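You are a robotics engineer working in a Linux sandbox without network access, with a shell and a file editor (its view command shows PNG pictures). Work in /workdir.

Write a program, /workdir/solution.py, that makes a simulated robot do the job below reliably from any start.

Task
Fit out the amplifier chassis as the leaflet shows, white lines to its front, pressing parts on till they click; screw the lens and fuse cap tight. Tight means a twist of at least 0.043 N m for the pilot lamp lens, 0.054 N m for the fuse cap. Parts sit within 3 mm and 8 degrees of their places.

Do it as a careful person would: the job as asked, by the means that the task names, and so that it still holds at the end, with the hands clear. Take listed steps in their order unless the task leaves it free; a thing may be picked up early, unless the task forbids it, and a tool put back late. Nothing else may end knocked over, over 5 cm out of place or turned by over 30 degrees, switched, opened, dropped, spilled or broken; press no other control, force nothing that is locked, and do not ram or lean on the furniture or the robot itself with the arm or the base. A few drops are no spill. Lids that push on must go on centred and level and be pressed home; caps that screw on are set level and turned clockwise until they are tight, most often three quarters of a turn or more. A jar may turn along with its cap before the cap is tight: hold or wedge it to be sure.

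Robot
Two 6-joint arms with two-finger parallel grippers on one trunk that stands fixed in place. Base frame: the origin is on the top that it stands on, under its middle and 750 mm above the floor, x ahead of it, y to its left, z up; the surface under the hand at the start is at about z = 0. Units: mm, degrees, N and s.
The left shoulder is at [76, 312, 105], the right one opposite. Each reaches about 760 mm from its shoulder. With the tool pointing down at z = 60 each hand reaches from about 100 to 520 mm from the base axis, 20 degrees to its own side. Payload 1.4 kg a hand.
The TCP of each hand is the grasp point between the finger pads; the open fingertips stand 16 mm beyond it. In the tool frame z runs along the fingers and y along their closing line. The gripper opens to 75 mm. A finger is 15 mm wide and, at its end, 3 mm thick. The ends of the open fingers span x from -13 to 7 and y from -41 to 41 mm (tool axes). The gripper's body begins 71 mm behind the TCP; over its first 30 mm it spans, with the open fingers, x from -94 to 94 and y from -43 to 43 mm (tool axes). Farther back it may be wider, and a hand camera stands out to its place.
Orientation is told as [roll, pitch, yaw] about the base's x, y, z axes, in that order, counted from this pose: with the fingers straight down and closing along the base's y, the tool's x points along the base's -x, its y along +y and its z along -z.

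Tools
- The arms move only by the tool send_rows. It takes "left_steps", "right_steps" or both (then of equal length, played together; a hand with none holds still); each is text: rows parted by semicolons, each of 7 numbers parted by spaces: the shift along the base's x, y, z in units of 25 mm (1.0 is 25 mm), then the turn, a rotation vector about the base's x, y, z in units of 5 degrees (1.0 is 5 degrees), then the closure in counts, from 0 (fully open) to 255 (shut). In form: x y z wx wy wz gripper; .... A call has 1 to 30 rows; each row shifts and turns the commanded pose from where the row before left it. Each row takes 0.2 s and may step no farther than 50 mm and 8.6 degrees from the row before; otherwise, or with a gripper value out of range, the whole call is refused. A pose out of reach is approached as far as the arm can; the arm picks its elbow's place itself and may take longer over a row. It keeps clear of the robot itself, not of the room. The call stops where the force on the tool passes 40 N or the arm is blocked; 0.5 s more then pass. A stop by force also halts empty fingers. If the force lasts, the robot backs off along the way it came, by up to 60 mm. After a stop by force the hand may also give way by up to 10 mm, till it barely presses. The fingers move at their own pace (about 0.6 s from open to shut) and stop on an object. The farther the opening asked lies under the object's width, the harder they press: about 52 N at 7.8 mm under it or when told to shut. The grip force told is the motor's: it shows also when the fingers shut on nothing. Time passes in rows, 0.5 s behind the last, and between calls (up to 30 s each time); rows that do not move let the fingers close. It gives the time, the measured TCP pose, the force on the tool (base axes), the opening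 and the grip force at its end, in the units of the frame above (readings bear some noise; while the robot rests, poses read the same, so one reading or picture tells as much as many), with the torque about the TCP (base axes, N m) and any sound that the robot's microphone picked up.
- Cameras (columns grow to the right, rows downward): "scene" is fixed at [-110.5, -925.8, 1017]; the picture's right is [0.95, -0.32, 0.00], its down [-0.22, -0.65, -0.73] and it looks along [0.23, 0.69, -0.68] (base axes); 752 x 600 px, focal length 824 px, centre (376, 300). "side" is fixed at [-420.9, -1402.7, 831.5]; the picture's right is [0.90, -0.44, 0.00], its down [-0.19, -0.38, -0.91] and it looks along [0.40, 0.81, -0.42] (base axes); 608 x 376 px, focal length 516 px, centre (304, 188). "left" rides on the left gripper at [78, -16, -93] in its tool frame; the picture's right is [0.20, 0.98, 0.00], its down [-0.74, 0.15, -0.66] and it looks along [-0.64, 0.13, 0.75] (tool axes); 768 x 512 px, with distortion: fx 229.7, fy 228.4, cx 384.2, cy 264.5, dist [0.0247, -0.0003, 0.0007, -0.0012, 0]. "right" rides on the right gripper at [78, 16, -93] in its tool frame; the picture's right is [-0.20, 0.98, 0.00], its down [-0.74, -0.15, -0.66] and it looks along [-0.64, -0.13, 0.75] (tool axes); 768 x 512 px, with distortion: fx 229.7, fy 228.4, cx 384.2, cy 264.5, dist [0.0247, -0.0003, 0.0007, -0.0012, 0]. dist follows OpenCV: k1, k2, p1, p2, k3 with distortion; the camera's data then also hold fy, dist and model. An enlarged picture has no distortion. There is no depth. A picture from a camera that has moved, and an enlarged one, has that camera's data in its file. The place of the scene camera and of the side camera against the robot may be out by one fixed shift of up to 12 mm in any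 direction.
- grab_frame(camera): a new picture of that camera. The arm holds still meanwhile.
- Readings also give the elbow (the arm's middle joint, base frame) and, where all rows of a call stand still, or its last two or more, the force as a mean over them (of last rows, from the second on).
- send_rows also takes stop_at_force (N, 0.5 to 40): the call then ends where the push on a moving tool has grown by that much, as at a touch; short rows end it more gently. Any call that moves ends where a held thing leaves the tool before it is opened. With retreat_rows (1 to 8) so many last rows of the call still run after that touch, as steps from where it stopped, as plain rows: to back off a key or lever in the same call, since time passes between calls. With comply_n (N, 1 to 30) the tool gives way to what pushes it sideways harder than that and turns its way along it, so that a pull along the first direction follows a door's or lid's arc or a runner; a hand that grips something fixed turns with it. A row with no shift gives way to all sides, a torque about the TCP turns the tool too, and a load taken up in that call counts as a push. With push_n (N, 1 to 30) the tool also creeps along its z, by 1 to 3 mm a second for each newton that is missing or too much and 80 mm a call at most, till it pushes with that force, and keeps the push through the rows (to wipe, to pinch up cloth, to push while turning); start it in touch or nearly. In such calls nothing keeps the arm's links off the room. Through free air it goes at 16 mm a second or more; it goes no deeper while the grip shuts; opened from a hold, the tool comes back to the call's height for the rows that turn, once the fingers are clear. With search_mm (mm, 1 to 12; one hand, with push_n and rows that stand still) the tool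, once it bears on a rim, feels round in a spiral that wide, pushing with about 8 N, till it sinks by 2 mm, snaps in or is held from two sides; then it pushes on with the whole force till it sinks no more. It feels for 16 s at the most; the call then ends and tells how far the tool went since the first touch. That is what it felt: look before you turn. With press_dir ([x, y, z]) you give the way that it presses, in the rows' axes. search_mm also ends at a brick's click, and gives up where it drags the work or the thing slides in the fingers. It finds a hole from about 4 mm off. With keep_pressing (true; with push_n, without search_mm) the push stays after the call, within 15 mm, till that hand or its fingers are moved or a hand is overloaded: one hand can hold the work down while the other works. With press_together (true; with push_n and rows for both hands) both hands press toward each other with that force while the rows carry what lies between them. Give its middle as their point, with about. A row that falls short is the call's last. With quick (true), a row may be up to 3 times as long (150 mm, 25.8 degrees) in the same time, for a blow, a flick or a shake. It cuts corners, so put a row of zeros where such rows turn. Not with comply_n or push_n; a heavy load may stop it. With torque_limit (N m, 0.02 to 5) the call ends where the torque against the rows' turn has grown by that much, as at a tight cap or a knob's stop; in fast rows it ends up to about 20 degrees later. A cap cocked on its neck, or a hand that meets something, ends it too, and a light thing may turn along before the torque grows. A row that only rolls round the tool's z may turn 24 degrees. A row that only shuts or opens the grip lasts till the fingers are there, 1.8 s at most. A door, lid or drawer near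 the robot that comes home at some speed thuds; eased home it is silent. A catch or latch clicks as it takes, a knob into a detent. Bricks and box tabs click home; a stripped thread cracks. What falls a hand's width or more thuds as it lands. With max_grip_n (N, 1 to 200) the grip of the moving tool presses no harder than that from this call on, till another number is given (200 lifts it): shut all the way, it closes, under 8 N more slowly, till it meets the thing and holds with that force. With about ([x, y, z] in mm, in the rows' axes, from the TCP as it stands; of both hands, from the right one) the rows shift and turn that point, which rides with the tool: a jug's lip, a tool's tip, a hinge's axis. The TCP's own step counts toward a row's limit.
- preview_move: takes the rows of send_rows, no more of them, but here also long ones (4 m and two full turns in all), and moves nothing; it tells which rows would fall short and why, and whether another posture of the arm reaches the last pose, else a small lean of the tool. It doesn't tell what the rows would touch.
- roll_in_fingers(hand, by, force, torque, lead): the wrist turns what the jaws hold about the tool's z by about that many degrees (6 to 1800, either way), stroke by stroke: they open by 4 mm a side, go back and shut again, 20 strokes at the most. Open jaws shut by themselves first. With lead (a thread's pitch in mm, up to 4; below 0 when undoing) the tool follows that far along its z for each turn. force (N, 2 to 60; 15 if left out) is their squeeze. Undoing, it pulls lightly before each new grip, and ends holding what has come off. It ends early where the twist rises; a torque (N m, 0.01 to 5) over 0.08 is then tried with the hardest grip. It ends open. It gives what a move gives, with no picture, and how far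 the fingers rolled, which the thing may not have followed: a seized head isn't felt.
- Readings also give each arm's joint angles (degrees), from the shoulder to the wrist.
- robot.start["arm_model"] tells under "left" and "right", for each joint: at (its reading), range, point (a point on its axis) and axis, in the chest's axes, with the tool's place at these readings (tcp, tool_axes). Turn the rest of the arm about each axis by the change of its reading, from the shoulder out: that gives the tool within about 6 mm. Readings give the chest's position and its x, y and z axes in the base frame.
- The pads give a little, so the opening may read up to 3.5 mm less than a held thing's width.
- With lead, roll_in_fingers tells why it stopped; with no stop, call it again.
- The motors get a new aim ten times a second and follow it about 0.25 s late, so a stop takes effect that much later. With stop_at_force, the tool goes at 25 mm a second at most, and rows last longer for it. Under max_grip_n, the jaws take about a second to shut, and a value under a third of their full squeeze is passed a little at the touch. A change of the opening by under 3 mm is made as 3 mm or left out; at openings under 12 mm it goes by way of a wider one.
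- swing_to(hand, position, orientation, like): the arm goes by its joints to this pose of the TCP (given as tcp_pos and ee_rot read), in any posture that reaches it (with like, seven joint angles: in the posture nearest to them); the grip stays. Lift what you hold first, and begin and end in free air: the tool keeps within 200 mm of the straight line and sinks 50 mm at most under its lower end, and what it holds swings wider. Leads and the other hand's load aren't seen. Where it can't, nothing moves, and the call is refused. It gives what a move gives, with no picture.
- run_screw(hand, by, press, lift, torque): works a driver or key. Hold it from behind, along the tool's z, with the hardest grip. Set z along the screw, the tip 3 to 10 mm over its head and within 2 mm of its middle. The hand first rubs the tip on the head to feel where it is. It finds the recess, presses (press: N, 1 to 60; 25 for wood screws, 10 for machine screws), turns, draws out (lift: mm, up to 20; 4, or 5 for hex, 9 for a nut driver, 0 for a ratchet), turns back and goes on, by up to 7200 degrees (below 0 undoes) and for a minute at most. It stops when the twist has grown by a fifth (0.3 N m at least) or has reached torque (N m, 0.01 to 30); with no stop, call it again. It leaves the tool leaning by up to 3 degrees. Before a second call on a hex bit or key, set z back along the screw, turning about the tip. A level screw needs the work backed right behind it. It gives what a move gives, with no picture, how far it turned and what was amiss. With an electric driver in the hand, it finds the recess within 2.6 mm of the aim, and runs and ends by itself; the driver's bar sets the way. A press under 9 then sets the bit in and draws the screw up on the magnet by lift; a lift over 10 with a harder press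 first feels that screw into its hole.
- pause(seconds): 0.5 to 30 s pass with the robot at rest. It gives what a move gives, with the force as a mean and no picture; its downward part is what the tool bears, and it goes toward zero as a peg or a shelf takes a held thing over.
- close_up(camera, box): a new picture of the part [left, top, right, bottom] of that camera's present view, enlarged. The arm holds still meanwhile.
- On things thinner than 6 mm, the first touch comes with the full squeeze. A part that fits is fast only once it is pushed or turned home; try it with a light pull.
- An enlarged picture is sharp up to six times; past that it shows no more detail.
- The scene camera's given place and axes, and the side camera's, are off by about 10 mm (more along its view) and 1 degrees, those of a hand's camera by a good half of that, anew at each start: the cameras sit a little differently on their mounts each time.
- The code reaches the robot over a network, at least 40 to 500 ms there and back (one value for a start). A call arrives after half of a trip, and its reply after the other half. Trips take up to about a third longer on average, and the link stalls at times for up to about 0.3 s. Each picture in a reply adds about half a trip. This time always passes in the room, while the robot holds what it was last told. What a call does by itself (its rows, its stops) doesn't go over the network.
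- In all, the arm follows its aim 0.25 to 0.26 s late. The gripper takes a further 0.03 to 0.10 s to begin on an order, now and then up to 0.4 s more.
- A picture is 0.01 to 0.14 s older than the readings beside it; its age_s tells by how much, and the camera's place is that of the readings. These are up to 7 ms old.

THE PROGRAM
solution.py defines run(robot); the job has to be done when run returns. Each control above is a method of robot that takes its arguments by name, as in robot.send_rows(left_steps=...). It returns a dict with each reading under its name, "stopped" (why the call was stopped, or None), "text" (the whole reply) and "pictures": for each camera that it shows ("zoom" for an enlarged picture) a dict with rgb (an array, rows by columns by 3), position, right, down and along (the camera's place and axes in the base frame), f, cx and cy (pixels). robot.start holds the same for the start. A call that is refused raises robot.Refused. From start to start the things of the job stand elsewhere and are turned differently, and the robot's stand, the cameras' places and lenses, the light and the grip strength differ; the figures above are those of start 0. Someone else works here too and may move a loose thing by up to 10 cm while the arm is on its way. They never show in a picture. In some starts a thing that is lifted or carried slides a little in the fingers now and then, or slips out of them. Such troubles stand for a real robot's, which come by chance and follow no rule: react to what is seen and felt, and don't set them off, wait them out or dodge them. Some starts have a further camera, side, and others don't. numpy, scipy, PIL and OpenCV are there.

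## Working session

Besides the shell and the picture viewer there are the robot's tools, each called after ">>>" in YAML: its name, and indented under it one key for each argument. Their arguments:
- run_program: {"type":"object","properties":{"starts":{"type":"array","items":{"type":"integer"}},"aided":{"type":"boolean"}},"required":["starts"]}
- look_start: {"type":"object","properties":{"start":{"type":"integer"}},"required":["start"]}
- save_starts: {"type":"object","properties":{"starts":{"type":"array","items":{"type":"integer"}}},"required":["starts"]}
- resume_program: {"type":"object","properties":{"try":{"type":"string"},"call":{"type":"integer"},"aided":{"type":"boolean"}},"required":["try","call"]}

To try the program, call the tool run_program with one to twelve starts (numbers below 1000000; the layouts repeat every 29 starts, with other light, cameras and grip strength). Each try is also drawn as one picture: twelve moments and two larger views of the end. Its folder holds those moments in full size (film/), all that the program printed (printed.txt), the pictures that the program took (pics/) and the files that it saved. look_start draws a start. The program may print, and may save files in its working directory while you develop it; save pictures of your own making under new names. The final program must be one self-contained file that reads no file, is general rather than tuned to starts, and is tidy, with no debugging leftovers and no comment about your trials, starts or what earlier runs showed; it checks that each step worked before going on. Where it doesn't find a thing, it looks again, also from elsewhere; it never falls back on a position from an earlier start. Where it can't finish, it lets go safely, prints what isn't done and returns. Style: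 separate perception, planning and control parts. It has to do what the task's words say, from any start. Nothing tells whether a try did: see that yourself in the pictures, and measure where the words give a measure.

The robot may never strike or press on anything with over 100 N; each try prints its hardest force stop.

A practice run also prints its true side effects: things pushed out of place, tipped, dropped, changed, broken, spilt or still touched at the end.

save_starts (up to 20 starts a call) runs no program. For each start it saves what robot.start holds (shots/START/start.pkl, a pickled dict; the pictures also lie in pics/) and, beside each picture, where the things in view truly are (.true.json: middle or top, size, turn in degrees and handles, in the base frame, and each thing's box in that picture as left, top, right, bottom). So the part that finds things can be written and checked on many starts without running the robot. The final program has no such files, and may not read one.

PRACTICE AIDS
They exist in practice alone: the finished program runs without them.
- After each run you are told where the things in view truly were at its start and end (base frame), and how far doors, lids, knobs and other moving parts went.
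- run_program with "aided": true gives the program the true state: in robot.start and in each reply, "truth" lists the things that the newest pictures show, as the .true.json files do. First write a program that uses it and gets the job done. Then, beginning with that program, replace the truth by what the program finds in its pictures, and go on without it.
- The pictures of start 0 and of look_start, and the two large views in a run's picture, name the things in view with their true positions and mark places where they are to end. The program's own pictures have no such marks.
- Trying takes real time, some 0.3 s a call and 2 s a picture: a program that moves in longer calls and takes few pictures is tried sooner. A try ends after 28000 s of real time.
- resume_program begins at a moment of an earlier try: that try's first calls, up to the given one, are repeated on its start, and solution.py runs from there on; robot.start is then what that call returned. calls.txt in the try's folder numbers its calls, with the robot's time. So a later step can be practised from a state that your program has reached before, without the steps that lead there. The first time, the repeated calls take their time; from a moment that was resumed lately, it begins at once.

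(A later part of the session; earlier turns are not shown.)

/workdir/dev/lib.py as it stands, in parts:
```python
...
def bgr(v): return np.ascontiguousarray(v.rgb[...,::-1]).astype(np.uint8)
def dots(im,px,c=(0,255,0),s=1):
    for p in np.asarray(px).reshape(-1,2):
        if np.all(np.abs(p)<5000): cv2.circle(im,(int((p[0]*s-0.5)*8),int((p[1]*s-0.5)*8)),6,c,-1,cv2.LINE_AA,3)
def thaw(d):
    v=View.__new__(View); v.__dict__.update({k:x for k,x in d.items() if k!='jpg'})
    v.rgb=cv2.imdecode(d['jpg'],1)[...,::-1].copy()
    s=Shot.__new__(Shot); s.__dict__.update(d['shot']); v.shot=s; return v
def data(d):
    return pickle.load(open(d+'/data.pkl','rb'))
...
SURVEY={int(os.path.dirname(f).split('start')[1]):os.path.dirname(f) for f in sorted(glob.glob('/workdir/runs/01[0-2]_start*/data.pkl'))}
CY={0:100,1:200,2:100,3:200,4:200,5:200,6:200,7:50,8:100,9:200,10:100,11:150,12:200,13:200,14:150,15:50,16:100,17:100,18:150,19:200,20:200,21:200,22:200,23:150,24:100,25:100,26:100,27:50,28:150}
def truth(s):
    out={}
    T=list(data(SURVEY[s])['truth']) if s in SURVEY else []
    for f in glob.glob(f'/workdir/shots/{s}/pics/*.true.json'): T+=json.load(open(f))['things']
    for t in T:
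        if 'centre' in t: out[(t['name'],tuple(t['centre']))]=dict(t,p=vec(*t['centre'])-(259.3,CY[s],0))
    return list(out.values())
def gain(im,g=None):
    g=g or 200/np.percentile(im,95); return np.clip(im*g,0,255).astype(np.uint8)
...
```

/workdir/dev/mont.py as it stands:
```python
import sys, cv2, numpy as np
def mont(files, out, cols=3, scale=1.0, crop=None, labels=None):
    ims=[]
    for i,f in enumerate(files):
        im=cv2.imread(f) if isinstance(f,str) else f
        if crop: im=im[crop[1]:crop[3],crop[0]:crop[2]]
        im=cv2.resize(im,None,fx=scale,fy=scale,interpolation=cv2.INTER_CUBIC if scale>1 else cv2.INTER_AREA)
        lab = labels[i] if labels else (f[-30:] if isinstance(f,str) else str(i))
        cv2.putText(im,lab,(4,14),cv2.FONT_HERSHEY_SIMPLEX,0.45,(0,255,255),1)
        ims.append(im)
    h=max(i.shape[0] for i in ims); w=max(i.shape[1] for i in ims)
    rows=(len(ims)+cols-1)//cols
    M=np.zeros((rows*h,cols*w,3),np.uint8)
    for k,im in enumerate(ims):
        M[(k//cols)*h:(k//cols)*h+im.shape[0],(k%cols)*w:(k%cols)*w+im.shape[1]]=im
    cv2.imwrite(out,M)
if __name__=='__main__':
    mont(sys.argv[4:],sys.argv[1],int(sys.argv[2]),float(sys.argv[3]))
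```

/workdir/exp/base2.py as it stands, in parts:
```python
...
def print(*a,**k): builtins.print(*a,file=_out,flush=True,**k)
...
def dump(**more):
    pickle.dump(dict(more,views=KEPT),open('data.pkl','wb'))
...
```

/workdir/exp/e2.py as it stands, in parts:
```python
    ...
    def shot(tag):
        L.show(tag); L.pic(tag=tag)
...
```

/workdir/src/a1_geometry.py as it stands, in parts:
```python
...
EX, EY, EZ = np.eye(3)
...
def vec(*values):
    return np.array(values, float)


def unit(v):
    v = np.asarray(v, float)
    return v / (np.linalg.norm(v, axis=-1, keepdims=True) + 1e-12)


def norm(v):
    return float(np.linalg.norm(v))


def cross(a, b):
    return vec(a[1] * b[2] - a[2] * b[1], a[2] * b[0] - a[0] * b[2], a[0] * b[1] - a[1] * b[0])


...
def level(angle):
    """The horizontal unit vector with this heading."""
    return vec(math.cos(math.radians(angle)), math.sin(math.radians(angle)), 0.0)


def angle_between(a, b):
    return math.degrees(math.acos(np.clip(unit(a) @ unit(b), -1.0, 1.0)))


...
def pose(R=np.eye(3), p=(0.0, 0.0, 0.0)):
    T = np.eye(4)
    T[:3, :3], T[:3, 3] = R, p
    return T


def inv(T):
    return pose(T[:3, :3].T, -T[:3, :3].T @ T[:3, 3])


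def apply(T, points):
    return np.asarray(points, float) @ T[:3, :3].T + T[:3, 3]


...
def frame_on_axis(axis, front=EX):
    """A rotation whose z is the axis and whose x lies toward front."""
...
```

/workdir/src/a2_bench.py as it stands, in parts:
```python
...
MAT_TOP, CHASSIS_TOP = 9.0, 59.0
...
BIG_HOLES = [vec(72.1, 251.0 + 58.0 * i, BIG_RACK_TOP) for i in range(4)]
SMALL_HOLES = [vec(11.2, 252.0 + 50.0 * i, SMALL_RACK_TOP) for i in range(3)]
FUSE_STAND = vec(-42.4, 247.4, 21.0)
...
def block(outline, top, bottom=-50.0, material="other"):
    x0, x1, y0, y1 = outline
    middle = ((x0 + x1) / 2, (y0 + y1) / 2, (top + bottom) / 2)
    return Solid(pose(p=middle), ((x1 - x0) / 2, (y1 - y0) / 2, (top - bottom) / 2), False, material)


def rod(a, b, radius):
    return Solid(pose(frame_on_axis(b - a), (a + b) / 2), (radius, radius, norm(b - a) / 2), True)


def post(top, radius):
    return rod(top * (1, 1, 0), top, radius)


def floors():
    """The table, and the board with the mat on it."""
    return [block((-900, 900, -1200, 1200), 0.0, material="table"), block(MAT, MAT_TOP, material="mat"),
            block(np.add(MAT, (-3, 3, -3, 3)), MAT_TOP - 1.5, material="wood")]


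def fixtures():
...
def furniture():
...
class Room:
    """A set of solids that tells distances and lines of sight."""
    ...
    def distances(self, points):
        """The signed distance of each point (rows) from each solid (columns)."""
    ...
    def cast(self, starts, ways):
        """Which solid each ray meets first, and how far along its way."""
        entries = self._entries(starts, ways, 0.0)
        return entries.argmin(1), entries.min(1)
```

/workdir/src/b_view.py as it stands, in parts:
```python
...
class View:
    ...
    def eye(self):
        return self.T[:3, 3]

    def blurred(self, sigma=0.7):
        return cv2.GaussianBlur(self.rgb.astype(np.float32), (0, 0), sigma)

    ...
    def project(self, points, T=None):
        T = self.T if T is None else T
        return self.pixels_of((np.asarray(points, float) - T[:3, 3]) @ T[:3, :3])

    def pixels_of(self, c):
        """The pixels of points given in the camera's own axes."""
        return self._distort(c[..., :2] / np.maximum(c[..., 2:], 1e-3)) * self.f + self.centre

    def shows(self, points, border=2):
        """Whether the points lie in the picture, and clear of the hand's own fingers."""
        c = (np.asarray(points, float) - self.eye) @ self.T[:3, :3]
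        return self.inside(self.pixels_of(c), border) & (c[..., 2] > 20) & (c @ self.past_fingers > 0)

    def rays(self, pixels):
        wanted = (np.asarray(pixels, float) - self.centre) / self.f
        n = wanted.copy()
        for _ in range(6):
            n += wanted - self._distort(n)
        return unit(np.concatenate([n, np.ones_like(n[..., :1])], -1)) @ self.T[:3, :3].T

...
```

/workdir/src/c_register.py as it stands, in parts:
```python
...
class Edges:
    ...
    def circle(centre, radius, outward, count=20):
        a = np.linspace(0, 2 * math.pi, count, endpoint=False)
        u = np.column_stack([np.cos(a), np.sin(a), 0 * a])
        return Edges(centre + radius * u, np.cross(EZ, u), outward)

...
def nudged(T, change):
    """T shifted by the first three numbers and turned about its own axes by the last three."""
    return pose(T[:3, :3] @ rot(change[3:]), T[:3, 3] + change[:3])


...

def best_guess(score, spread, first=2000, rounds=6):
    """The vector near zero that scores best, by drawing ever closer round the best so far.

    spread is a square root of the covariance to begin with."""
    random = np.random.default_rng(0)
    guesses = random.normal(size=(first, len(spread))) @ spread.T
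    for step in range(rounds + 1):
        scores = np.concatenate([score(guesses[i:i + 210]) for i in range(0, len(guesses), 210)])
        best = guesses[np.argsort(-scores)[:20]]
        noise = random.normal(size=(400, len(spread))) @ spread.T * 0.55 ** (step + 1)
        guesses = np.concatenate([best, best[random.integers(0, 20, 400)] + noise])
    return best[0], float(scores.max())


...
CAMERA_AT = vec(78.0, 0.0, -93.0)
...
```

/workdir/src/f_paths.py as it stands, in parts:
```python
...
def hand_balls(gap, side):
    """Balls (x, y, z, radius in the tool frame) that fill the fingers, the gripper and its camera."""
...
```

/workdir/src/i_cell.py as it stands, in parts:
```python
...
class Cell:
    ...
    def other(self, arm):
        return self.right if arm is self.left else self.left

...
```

```bash
cd /workdir && cat > src/a3_parts.py <<'E'


# ======================================================================================
# The parts. Each is round about its own z, which starts at its foot; its x points to its
# white line, if it has one.
# ======================================================================================


class Kind:
    """outline: (height, radius, material) corners from the middle of the foot round to the middle of the top.

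    glass: the clear bulb's ends and radius. line: the white line's stretches, as pairs of (height, radius)."""

    def __init__(self, name, count, outline, glass=None, line=()):
        self.name, self.count, self.outline, self.glass, self.line = name, count, outline, glass, line
        self.length = outline[-1][0]
        self.radius = max([r for _, r, _ in outline] + [glass[2] if glass else 0.0])
        self.pins = max([(0.0, 0.0)] + [(h, r) for h, r, material in outline if material == "pins"])


def octal_tube(name, count, base, top):
    outline = [(0, 9.5, "pins"), (12, 9.5, "pins"), (12, 16, base), (32.5, 16, base), (32.5, 10.5, base),
               (36, 10.5, "anode"), (36, 13.2, "mica"), (37, 13.2, "mica"), (37, 10.5, "mica"), (top - 8, 10.5, "anode"),
               (top - 8, 14.2, "mirror"), (top - 3.5, 10.5, "mirror"), (top, 0, "mirror")]
    return Kind(name, count, outline, (32.5, top - 8, 14.2), [((14, 16.4), (30, 16.4))])


def knob(name, count, colour):
    outline = [(0, 11.7, colour), (2.5, 11.7, colour), (2.5, 9.6, colour), (17, 9.4, colour), (18, 8.5, colour), (18, 0, colour)]
    return Kind(name, count, outline, line=[((18.2, 2.5), (18.2, 8.3)), ((5, 9.8), (16, 9.6))])


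POWER = octal_tube("power tube", 2, "black", 77)
RECTIFIER = octal_tube("rectifier", 1, "red", 87)
CAPACITOR = Kind("capacitor", 1, [(0, 9.5, "pins"), (12, 9.5, "pins"), (12, 16.2, "black"), (66, 16.2, "blue"),
                                  (66, 15, "blue"), (68, 15, "metal"), (68, 0, "metal")],
                 line=[((16, 16.5), (63, 16.5)), ((68.2, 6), (68.2, 14))])
PREAMP = Kind("preamp tube", 3, [(0, 6, "pins"), (7.5, 6, "pins"), (11.5, 7, "anode"), (11.5, 9.3, "mica"), (12.5, 9.3, "mica"),
                                 (12.5, 7, "mica"), (49, 7, "anode"), (49, 10.1, "mirror"), (53, 7.5, "mirror"), (56, 0, "mirror")],
              (7.5, 49, 10.1))
SHIELD = Kind("shield", 3, [(0, 12, "black"), (0, 12.8, "metal"), (60.5, 12.8, "steel"), (63, 12.6, "metal"),
                            (63, 4.5, "metal"), (63, 0, "hole")])
FUSE = Kind("fuse", 1, [(0, 3.1, "metal"), (7, 3.1, "steel"), (25, 3, "mica"), (32, 3.1, "steel"), (32, 0, "metal")])
LENS = Kind("pilot lamp lens", 1, [(0, 9.2, "mirror"), (8, 9.2, "mirror"), (8, 7.5, "metal"), (12, 6.3, "amber"),
                                   (15, 3.5, "amber"), (15, 0, "amber")])
CAP = Kind("fuse cap", 1, [(0, 10.4, "black"), (25, 10.4, "black"), (25, 0, "black")])
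BLACK_KNOB = knob("black knob", 3, "black")
RED_KNOB = knob("red knob", 2, "red")


class Part:
    def __init__(self, kind, T):
        self.kind, self.T = kind, T

    @property
    def axis(self):
        return self.T[:3, 2]

    @property
    def tilt(self):
        return angle_between(self.axis, EZ)

    def at(self, height):
        return self.T[:3, 3] + height * self.axis

    @property
    def middle(self):
        return self.at(self.kind.length / 2)

    def bands(self):
        pins, radius = self.kind.pins
        return [(0.0, pins, radius)] * (pins > 0) + [(pins, self.kind.length, self.kind.radius)]

    def solids(self):
        return [rod(self.at(low), self.at(high), radius) for low, high, radius in self.bands()]

    def balls(self):
        """Balls (x, y, z, radius) that roughly fill the part."""
        balls = []
        for low, high, radius in self.bands():
            r = min(radius, (high - low) / 2)
            rim = [(radius - r) * self.T[:3, :3] @ level(a) for a in range(0, 360, 60 if r < radius else 360)]
            for z in np.linspace(low + 0.7 * r, high - 0.7 * r, math.ceil((high - low) / (1.2 * r))):
                balls += [(*(self.at(z) + out), r) for out in rim]
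        return np.array(balls)


def placed(kind, middle, axis, front=EX):
    return Part(kind, pose(frame_on_axis(axis, front), middle - unit(axis) * kind.length / 2))
E
cat > src/d_scan.py <<'E'


# ======================================================================================
# Perception: how well a part in a given pose explains a picture
# ======================================================================================

# Mean and spread of warmth (log red/blue), greenness and log brightness; then the share of
# places where what lies behind or round it shows instead.
COLOURS = {
    "mat": ((-0.33, 0.04, 4.3), (0.09, 0.04, 0.7), 0), "table": ((0.16, 0.03, 4.8), (0.11, 0.04, 0.65), 0),
    "wood": ((0.62, 0.08, 4.4), (0.2, 0.05, 0.7), 0), "strip": ((0.9, -0.4, 3.8), (0.3, 0.15, 0.6), 0),
    "steel": ((0.05, 0.02, 4.6), (0.13, 0.04, 0.65), 0.3), "metal": ((0.1, 0.02, 4.9), (0.12, 0.04, 0.5), 0.1),
    "black": ((0.12, 0.02, 3.4), (0.11, 0.05, 0.4), 0.03), "hole": ((0.0, 0.02, 3.1), (0.2, 0.05, 0.5), 0.2),
    "anode": ((0.06, 0.02, 4.3), (0.11, 0.04, 0.4), 0.05), "mica": ((0.12, 0.02, 4.8), (0.13, 0.04, 0.45), 0.2),
    "mirror": ((0.1, 0.02, 4.3), (0.25, 0.05, 0.7), 0.4), "pins": ((0.1, 0.02, 4.2), (0.15, 0.05, 0.6), 0.4),
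    "red": ((1.25, -0.55, 3.9), (0.3, 0.16, 0.5), 0.02), "blue": ((-1.05, -0.2, 4.1), (0.3, 0.1, 0.55), 0.02),
    "amber": ((1.35, 0.08, 4.3), (0.35, 0.12, 0.5), 0.02)}
MATERIALS = list(COLOURS)


class Probes:
    """Points on a kind of part, in axes that turn with the viewer: x toward it, z along the part.

    Patches tell the colour that is to be expected, edges a line along their tangent. Their weights,
    area and length as seen, are tabled by the angle between the part's axis and the viewer."""

    STEP = 5.0

    def __init__(self, kind):
        self.heights = np.array([0.0] + [h + 1e-3 * i for i, (h, _, _) in enumerate(kind.outline)])
        self.radii = np.array([0.0] + [r for _, r, _ in kind.outline])
        angles = np.radians(np.arange(0, 181, self.STEP))
        self.ways = np.column_stack([np.sin(angles), 0 * angles, np.cos(angles)])
        patches, edges = [], []
        corners = [(0.0, 0.0, None)] + kind.outline
        for (h0, r0, _), (h1, r1, material) in zip(corners[:-1], corners[1:]):
            length = math.hypot(h1 - h0, r1 - r0)
            count = math.ceil(length / 7)
            for t in (np.arange(count) + 0.5) / count:
                h, r = h0 + t * (h1 - h0), r0 + t * (r1 - r0)
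                for u in map(level, range(18, 360, 36)):
                    normal = (u * (h1 - h0) - EZ * (r1 - r0)) / length
                    patches.append((r * u + h * EZ, normal, 0.63 * r * length / count, MATERIALS.index(material)))
            edges += self._sides(h0, r0, h1, r1, 1.0, (1, 0.5, 0) if material == "pins" else (1,))
            if r1 > 0 and (material != "pins") and length > 1.5:
                edges += self._rim(h1, r1, 1.0)
        if kind.glass:
            low, high, r = kind.glass
            edges += self._sides(low, r, high, r, 0.6, (1,)) + self._rim(low, r, 0.4)
        points, normals, areas, materials = map(np.array, zip(*patches))
        weights = np.maximum(self.ways @ normals.T, 0) * areas * self._visible(points)
        used = weights.max(0) > 1
        self.patches, self.patch_weights, self.materials = self._padded(points[used]), weights[:, used].astype(np.float32), materials[used]
        points, tangents, lengths = map(np.array, zip(*edges))
        weights = np.sqrt(1.0001 - (self.ways @ tangents.T) ** 2) * lengths * self._visible(points)
        self.edges, self.edge_weights, self.tangents = self._padded(points), weights.astype(np.float32), tangents.astype(np.float32)

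    @staticmethod
    def _padded(points):
        return np.column_stack([points, np.ones(len(points))]).astype(np.float32)

    @staticmethod
    def _rim(h, r, strength):
        count = 8 if r < 7 else 14
        return [(r * u + h * EZ, cross(EZ, u), strength * 2 * math.pi * r / count) for u in map(level, np.arange(count) * 360 / count)]

    @staticmethod
    def _sides(h0, r0, h1, r1, strength, shares):
        if h1 - h0 < 2 or r0 - r1 > h1 - h0:
            return []
        count = math.ceil((h1 - h0) / 6)
        outs = {(math.sqrt(1 - s * s), sign * s, 0) for s in shares for sign in (1, -1)}
        return [((r0 + t * (r1 - r0)) * vec(*u) + (h0 + t * (h1 - h0)) * EZ, unit((r1 - r0) * vec(*u) + (h1 - h0) * EZ), strength * (h1 - h0) / count)
                for t in (np.arange(count) + 0.5) / count for u in sorted(outs)]

    def _visible(self, points):
        steps = np.geomspace(0.6, 90, 50)[:, None, None]
        seen = []
        for way in self.ways:
            p = points + steps * way
            seen.append(np.all(np.hypot(p[..., 0], p[..., 1]) > np.interp(p[..., 2], self.heights, self.radii, -1, -1) - 0.3, 0))
        return np.array(seen)


probes_of = functools.lru_cache(maxsize=None)(Probes)


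def thin_edges(view):
    """One pixel wide edges, as the cosine and sine of twice their direction, fading where they are weak."""
    smooth = np.log(view.blurred(1.1) + 14.0)
    gx, gy = (cv2.Sobel(smooth, -1, dx, 1 - dx, scale=0.125) for dx in (1, 0))
    mean = np.full((1, 3), 1 / 3, np.float32)
    a, b = cv2.transform(gy * gy - gx * gx, mean), cv2.transform(-2 * gx * gy, mean)
    power = np.hypot(a, b) + 1e-9
    nx, ny = cv2.polarToCart(None, cv2.phase(-a, -b) / 2)
    x, y = np.meshgrid(np.arange(view.width, dtype=np.float32), np.arange(view.height, dtype=np.float32))
    beside = np.maximum(*[cv2.remap(power, x + s * nx, y + s * ny, cv2.INTER_LINEAR) for s in (1, -1)])
    strength = (power > beside) * np.clip(np.log(power / 0.012 ** 2) / 3.2, 0, 1) / power
    return a * strength, b * strength


class Scan:
    """A picture made ready for finding parts at about a distance, against the room that is known."""

    CELL = 4
    BLURS = (2.4, 1.0, 0.4)

    def __init__(self, view, room, distance):
        self.view, self.scale = view, view.f[0] / distance
        self.size = (view.width // self.CELL, view.height // self.CELL)
        grid = (np.stack(np.meshgrid(*map(np.arange, self.size)), -1).reshape(-1, 2) + 0.5) * self.CELL
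        solid, depth = (a.reshape(self.size[::-1]) for a in room.cast(view.eye[None], view.rays(grid)))
        self.behind = np.array([MATERIALS.index(s.material) if s.material in COLOURS else -1 for s in room.solids])[solid]
        self.depth = depth.astype(np.float32)
        self.free = self._past_hand()
        self.colour_maps = self._colour_maps()
        self.edge_maps = self._edge_maps()

    def _past_hand(self):
        view = self.view
        free = np.ones(self.size[::-1], np.uint8)
        free[[0, -1]] = free[:, [0, -1]] = 0
        c = apply(inv(view.T), view.hand[:, :3])
        for centre, ahead, radius in zip(view.pixels_of(c), c, view.hand[:, 3]):
            if ahead[2] > 0.5 * norm(ahead) > radius:
                size = (radius + 0.8) * view.f[0] * norm(ahead) / ahead[2] ** 2
                cv2.circle(free, tuple(int(v) for v in centre / self.CELL), round(size / self.CELL), 0, -1)
        return free.astype(np.float32)

    def _colour_maps(self):
        """For each material, how much better it explains each place than the room behind does."""
        r, g, b = np.log(cv2.resize(self.view.rgb, self.size, interpolation=cv2.INTER_AREA).astype(np.float32) + 8).transpose(2, 0, 1)
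        colour = np.stack([r - b, g - (r + b) / 2, (r + g + b) / 3], -1)
        mat = (self.behind == 0) & (self.free > 0) & (colour[..., 0] < -0.12)
        if mat.sum() > 500:
            colour[..., :2] -= np.clip(np.median(colour[mat], 0) - COLOURS["mat"][0], -0.12, 0.12)[:2]
        self.colour = colour
        odds = np.array([(1 + np.sum(((colour - np.float32(mean)) / np.float32(spread)) ** 2, -1) / 5) ** -4 / np.prod(spread)
                         for mean, spread, _ in COLOURS.values()])
        room = np.take_along_axis(odds, np.maximum(self.behind, 0)[None], 0)[0]
        room = np.where(self.behind < 0, 0.5 * odds[MATERIALS.index("table")] + 0.3 * odds[MATERIALS.index("black")] + 6, room) + 0.5
        shares = np.float32([share for _, _, share in COLOURS.values()])[:, None, None]
        return (np.clip(np.log((1 - shares) * (odds + 0.5) / room + shares), -2.5, 2.5) * self.free).astype(np.float32).reshape(-1, self.size[0])

    def _edge_maps(self):
        free = cv2.resize(self.free, (self.view.width, self.view.height))
        a, b = thin_edges(self.view)
        thin, maps = cv2.merge([a * free, b * free]), []
        for blur in self.BLURS:
            sigma = max(0.9, blur * self.scale)
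            shrink = 2 ** int(min(2, math.log2(max(1, sigma / 1.2))))
            small = cv2.resize(thin, None, fx=1 / shrink, fy=1 / shrink, interpolation=cv2.INTER_AREA)
            field = cv2.GaussianBlur(small, (0, 0), sigma / shrink) * (2.5 * sigma)
            field /= np.maximum(1, np.hypot(field[..., :1], field[..., 1:]) ** 0.7)
            maps.append((shrink, field))
        return maps

    def _look(self, points, frames):
        """The pixels of probes, their own directions, and whether nothing known hides them."""
        c = points @ frames
        n = c[..., :2] / np.maximum(c[..., 2:], 5)
        pixels = n * np.float32(self.view.f) + np.float32(self.view.centre)
        cells = np.clip(pixels / self.CELL - 0.5, 0, np.float32(self.size) - 1)
        reach = c[..., 2] * np.sqrt(1 + n[..., 0] ** 2 + n[..., 1] ** 2)
        seen = cv2.remap(self.free, cells, None, cv2.INTER_NEAREST) * (cv2.remap(self.depth, cells, None, cv2.INTER_NEAREST) > reach - 6)
        return pixels, cells, n, seen

    def evidence(self, kind, middles, axes, sharpness):
        """For many poses of a part: how much the picture speaks for each, and how much of the part it shows."""
        probes, view = probes_of(kind), self.view
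        toward = unit(view.eye - middles)
        row = np.rint(np.degrees(np.arccos(np.clip(np.sum(axes * toward, 1), -1, 1))) / probes.STEP).astype(int)
        side = unit(np.cross(axes, toward + 1e-6 * EX))
        frames = np.float32(np.stack([np.cross(side, axes), side, axes, middles - axes * kind.length / 2 - view.eye], 1) @ view.T[:3, :3])
        _, cells, _, seen = self._look(probes.patches, frames)
        cells[..., 1] += probes.materials * self.size[1]
        weights = probes.patch_weights[row]
        colours = np.sum(cv2.remap(self.colour_maps, cells, None, cv2.INTER_LINEAR) * seen * weights, 1)
        shown = np.sum(seen * weights, 1) / weights.sum(1)
        pixels, _, n, seen = self._look(probes.edges, frames)
        t = probes.tangents @ frames[:, :3]
        dx, dy = t[..., 0] - n[..., 0] * t[..., 2], t[..., 1] - n[..., 1] * t[..., 2]
        shrink, field = self.edge_maps[sharpness]
        found = cv2.remap(field, pixels / shrink - 0.5, None, cv2.INTER_LINEAR)
        along = (found[..., 0] * (dx * dx - dy * dy) + found[..., 1] * 2 * dx * dy) / (dx * dx + dy * dy + 1e-6)
        lines = np.sum((along - (0.3, 0.22, 0.15)[sharpness]) * seen * probes.edge_weights[row], 1)
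        return lines + (0.08, 0.06, 0.03)[sharpness] * colours, shown
E
cat > src/e_find.py <<'E'


# ======================================================================================
# Perception: finding the parts, their exact poses and their white lines
# ======================================================================================


class Ground:
    """The height of what a part can rest on, all over the bench."""

    CORNER, SIZE = vec(-260, -640), (520, 1280)

    def __init__(self):
        x, y = np.meshgrid(*[corner + 0.5 + np.arange(size) for corner, size in zip(self.CORNER, self.SIZE)], indexing="ij")
        self.map = np.zeros(self.SIZE, np.float32)
        for solid in floors() + fixtures():
            dx, dy = np.abs(x - solid.T[0, 3]), np.abs(y - solid.T[1, 3])
            over = np.hypot(dx, dy) < solid.half[0] if solid.round else (dx < solid.half[0]) & (dy < solid.half[1])
            self.map[over] = np.maximum(self.map[over], solid.T[2, 3] + solid.half[2])
        for holes, radius in ((BIG_HOLES, 12.5), (SMALL_HOLES, 8.5), ([FUSE_STAND], 6.0)):
            for hole in holes:
                self.map[np.hypot(x - hole[0], y - hole[1]) < radius] = MAT_TOP

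    def under(self, points):
        cells = np.clip(points[..., :2] - self.CORNER, 0, np.subtract(self.SIZE, 1)).astype(int)
        return self.map[cells[..., 0], cells[..., 1]]

    def gap(self, kind, middles, axes):
        """How far each pose of a part hangs over the ground; below zero it is sunk in."""
        down = unit(axes * axes[:, 2:] - EZ + 1e-4 * EX)
        points = hull_of(kind) @ np.stack([down, np.cross(axes, down), axes], 1) + middles[:, None]
        return (points[..., 2] - self.under(points)).min(1)


@functools.lru_cache(maxsize=None)
def hull_of(kind):
    """Points on a part's surface, counted from its middle."""
    rings = [(h, r) for h, r, _ in kind.outline if r > 0.55 * kind.radius or h == 0]
    if kind.glass:
        rings += [(h, kind.glass[2]) for h in np.linspace(*kind.glass[:2], 5)]
    rings += [((h0 + h1) / 2 + d, r0) for (h0, r0, _), (h1, r1, _) in zip(kind.outline, kind.outline[1:]) if h1 - h0 > 40 for d in (-15, 0, 15)]
    return np.array([r * level(a) + (h - kind.length / 2) * EZ for h, r in rings for a in (0, 60, -60, 180)])


def support_for(kind, middles, axes, scans, sharpness):
    """How much the pictures speak for each pose, per picture that shows it."""
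    total, shown = np.sum([scan.evidence(kind, middles, axes, sharpness) for scan in scans], 0)
    return total / (shown + 0.4)


def refine(part, scans, ground, shift, lean, sharpnesses, draws=150):
    """Moves a resting part by about this shift and lean to where it fits the pictures best."""
    kind = part.kind
    for sharpness in sharpnesses:
        middle, R = part.middle, part.T[:3, :3]

        def poses(changes):
            return middle + changes[:, :3], unit(R[:, 2] + changes[:, 3:] @ R[:, :2].T)

        def score(changes):
            middles, axes = poses(changes)
            gap = np.abs(ground.gap(kind, middles, axes))
            return support_for(kind, middles, axes, scans, sharpness) - 0.25 * kind.length * np.log(1 + (gap / 2) ** 2)

        change, part.score = best_guess(score, np.diag(vec(shift, shift, shift / 2, *np.radians([lean, lean]))), 2 * draws, 4, draws)
        (middle,), (axis,) = poses(change[None])
        part.T = placed(kind, middle, axis, R[:, 0]).T
        shift, lean = shift * 0.4, lean * 0.4
    return part


def rough_poses(kind, spots, ground):
    """Every way that a part may stand, lean or lie over these spots, as middles and axes."""
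    axes = [EZ] + [level(a) for a in range(0, 360, 20 if kind.length > 30 else 45)]
    axes += [unit(level(a) + EZ) for a in range(0, 360, 45) if kind.pins[0]]
    axes = np.repeat(axes, len(spots), 0)
    middles = np.resize(spots, axes.shape)
    feet = middles - axes * kind.length * 0.4
    level_with = np.where(axes[:, 2] > 0.1, ground.under(feet), np.minimum(ground.under(middles), (ground.under(feet) + ground.under(2 * middles - feet)) / 2 + 5))
    middles[:, 2] = level_with + axes[:, 2] * kind.length / 2 + np.hypot(axes[:, 0], axes[:, 1]) * kind.radius * (1 - 0.6 * axes[:, 2])
    return middles, axes


def candidates(kind, area, scans, ground):
    """The few most likely poses of a kind of part within an area, fitted to the pictures."""
    spots = np.stack(np.meshgrid(np.arange(area[0], area[1], 4.5), np.arange(area[2], area[3], 4.5), [25.0]), -1).reshape(-1, 3)
    worth = np.array([scan.worth(spots) for scan in scans])
    middles, axes = [], []
    for i, scan in enumerate(scans):
        own = spots[(worth.argmax(0) == i) & (worth[i] > 0)]
        if len(own):
            m, a = rough_poses(kind, own, ground)
            score = np.concatenate([scan.evidence(kind, m[k:k + 1500], a[k:k + 1500], 0)[0] for k in range(0, len(m), 1500)])
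            best = np.argsort(-score)[:len(score) // 40 + 20]
            middles.append(m[best])
            axes.append(a[best])
    if not middles:
        return []
    middles, axes = np.concatenate(middles), np.concatenate(axes)
    score = support_for(kind, middles, axes, scans, 0)
    found = []
    while len(found) < 2 * kind.count + 3 and score.max() > 0:
        k = score.argmax()
        found.append(refine(placed(kind, middles[k], axes[k]), scans, ground, 3.5, 10, (0, 1), 80))
        score[(np.linalg.norm(middles - middles[k], axis=1) < 8 + 0.2 * kind.length) & (axes @ axes[k] > 0.6)] = 0
    return found


def overlap(a, b):
    """How deep two parts are sunk into each other."""
    balls = a.balls()
    return float((balls[:, 3] - Room(b.solids()).distances(balls[:, :3]).min(1)).max())


def find_parts(wanted, area, scans, ground, known=()):
    """Up to the wanted number of each kind of part within an area, other than the known ones."""
    options = [part for kind, count in wanted.items() if count for part in candidates(kind, area, scans, ground)]
    found = []
    for part in sorted(options, key=lambda p: -p.score):
        room_for_it = sum(p.kind is part.kind for p in found) < wanted[part.kind]
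        if room_for_it and part.score > 10 and all(overlap(part, other) < 5 for other in found + list(known)):
            found.append(part)
    return [refine(part, scans, ground, 1.2, 3, (1, 2), 100) for part in found], options
E
python - <<'E'
s=open('/workdir/src/c_register.py').read()
s=s.replace('def best_guess(score, spread, first=2000, rounds=6):','def best_guess(score, spread, first=2000, rounds=6, draws=400):')
s=s.replace('''    for step in range(rounds + 1):
        scores = np.concatenate([score(guesses[i:i + 210]) for i in range(0, len(guesses), 210)])
        best = guesses[np.argsort(-scores)[:20]]
        noise = random.normal(size=(400, len(spread))) @ spread.T * 0.55 ** (step + 1)
        guesses = np.concatenate([best, best[random.integers(0, 20, 400)] + noise])''','''    guesses[0], kept = 0, draws // 20
    for step in range(rounds + 1):
        scores = np.concatenate([score(guesses[i:i + 210]) for i in range(0, len(guesses), 210)])
        best = guesses[np.argsort(-scores)[:kept]]
        noise = random.normal(size=(draws, len(spread))) @ spread.T * 0.55 ** (step + 1)
        guesses = np.concatenate([best, best[random.integers(0, kept, draws)] + noise])''')
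open('/workdir/src/c_register.py','w').write(s)
s=open('/workdir/src/d_scan.py').read()
s=s.replace('''    def evidence(self''','''    def worth(self, spots):
        """How well the picture shows what is round each spot; zero if it does not."""
        c = np.float32(apply(inv(self.view.T), spots[:, None] + 25 * np.array([EX, -EX, EY, -EY, 0 * EX])))
        seen = self._look(np.eye(5, dtype=np.float32), c)[3]
        return seen[:, 4] * seen.mean(1) ** 3 * unit(self.view.eye - spots)[:, 2] / np.linalg.norm(self.view.eye - spots, axis=1)

    def evidence(self''')
open('/workdir/src/d_scan.py','w').write(s)
E
cat >> dev/lib.py <<'E'
cv2.setNumThreads(1)
KINDS=[POWER,RECTIFIER,CAPACITOR,PREAMP,SHIELD,FUSE,LENS,CAP,BLACK_KNOB,RED_KNOB]
NAMES={POWER:'power',RECTIFIER:'rect',CAPACITOR:'filter',PREAMP:'preamp',SHIELD:'tube sh',FUSE:'mains',LENS:'pilot',CAP:'fuse cap',BLACK_KNOB:'ampl',RED_KNOB:'ampl'}
def survey_scans(s,arm,idx):
    D=data(SURVEY[s]); x=D['x'][arm]; sd=1 if arm=='left' else -1; out=[]
    fy=300*sd-CY[s]; room=Room(floors()+fixtures()+furniture()+[block((-240,-158,fy-105,fy+105),15),post(vec(-199,fy,130),45)])
    V=[v for v in D['views'] if v['tag']=='zoom' and v['arm']==arm]
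    for i in idx:
        if i>=len(V): continue
        v=thaw(V[i]); tool=v.T@inv(nudged(pose(p=CAMERA_AT),x[19:25])@pose(p=-CAMERA_AT)@v.shot.lens); b=hand_balls(75,sd)
        v.hand=np.column_stack([apply(tool,b[:,:3]),b[:,3]]); out.append(Scan(v,room,norm(v.eye-v.target)))
    return out
def draw_part(im,v,part,c=(0,255,0),s=1,off=(0,0)):
    pr=probes_of(part.kind); tw=unit(v.eye-part.middle); row=int(round(angle_between(tw,part.axis)/5))
    P=apply(pose(frame_on_axis(part.axis,tw+1e-3*EX) if abs(tw@part.axis)<0.99 else np.column_stack([cross(unit(cross(part.axis,tw)),part.axis),unit(cross(part.axis,tw)),part.axis]),part.T[:3,3]),pr.edges[pr.edge_weights[row]>0.2,:3])
    if ((P-v.eye)@v.T[:3,2]).min()>20: dots(im,v.project(P)-off,c,s)
def crop(v,part,size=200,draw=True):
    m=v.project(part.middle); r=(part.kind.length/2+12)*v.f[0]/max(20,(part.middle-v.eye)@v.T[:3,2]); s=size/2/r
    im=cv2.warpAffine(bgr(v),np.array([[s,0,size/2-s*m[0]+0.5*s-0.5],[0,s,size/2-s*m[1]+0.5*s-0.5]]),(size,size),flags=cv2.INTER_CUBIC); im=gain(im,min(4,210/(np.percentile(im,98)+1)))
    if draw: draw_part(im,v,part,s=s,off=m-r)
    return im
E
cat > dev/t22.py <<'E'
exec(open('/workdir/dev/lib.py').read())
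ground=Ground(); res={}
for s in [int(a) for a in sys.argv[1].split(',')] if sys.argv[1]!='-' else sorted(SURVEY):
    T=truth(s)
    for arm,idx,area,kinds in(('left',[4,5,6,7,8,9,10],(-125,190,205,550),[POWER,RECTIFIER,CAPACITOR,PREAMP,FUSE]),('right',[3,4,5,6,7,8],(-135,125,-520,-95),[SHIELD,LENS,CAP,BLACK_KNOB,RED_KNOB])):
        t0=time.time(); scans=survey_scans(s,arm,idx); t1=time.time()
        found,options=find_parts({k:k.count for k in kinds},area,scans,ground); res[s,arm]=[(p.kind.name,p.T,p.score) for p in found]; out=[]
        for p in found:
            t=min((t for t in T if t['name'].startswith(NAMES[p.kind])),key=lambda t:norm(t['p']-p.middle),default=None); d=norm(t['p']-p.middle) if t else 999
            bad=d>3.5 or abs(t['tilt']-p.tilt)>7
            out.append(f"{p.kind.name[:3]}{p.score:.0f}"+(f"!{p.middle.round().tolist()}t{p.tilt:.0f}/d{d:.0f}t{t['tilt'] if t else ''}" if bad else ''))
        rest=sorted([o for o in options if all(overlap(o,p)<5 for p in found)],key=lambda o:-o.score)[:2]
        print(s,arm[0],f'{t1-t0:.1f}+{time.time()-t1:.1f}s',len(found),' '.join(out),'| next',[(o.kind.name[:3],round(o.score)) for o in rest],flush=True)
pickle.dump(res,open('dev/found.pkl','wb'))
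E
python dev/t22.py 0,12
```

```text
0 l 0.8+15.1s 8 rec220 cap200 pow151 pow133 pre117 pre105 pre45 fus58![74.0, 228.0, 13.0]t93/d118t0 | next []
0 r 0.6+5.5s 10 shi176 red89 bla94 bla99 pil72 bla86 shi76 fus59 shi62![83.0, -385.0, 42.0]t6/d4t0 red37![-50.0, -481.0, 10.0]t15/d88t0 | next []
12 l 0.7+15.1s 8 cap136 pow124 pre114 pre104 rec104 pow122 pre97 fus27![-30.0, 339.0, 13.0]t92/d94t0 | next [('pow', 101)]
12 r 0.9+5.4s 10 shi90 red99 red99 bla97 bla99 bla89 pil74![80.0, -284.0, 19.0]t20/d2t0 shi67![83.0, -387.0, 42.0]t5/d4t0 shi67![87.0, -335.0, 43.0]t11/d7t0 fus62 | next [('shi', 71)]
```

```bash
cd /workdir && cat > dev/t23.py <<'E'
exec(open('/workdir/dev/lib.py').read())
res=pickle.load(open('dev/found.pkl','rb')); ims=[]; labs=[]; size=int(sys.argv[2]); nv=int(sys.argv[3])
for item in sys.argv[1].split(','):
    s,arm,*idx=item.split(':'); s=int(s); arm={'l':'left','r':'right'}[arm]
    scans=survey_scans(s,arm,range(3,16))
    for j,(n,T,sc) in enumerate(res[s,arm]):
        if idx and str(j) not in idx: continue
        p=Part(next(k for k in KINDS if k.name==n),T)
        best=sorted(scans,key=lambda c:-c.evidence(p.kind,p.middle[None],p.axis[None],1)[1][0]**3/norm(c.view.eye-p.middle))[:nv]
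        for c in best: ims.append(crop(c.view,p,size)); labs.append(f'{s} {j} {n[:4]} {sc:.0f}')
mont(ims,'v/m1.png',1600//size,1,labels=labs)
E
python dev/t23.py 0:l,0:r:0:1:2:4:6:7:8:9,12:l:0:1:4:5 266 2
```

```text
(no output)
```

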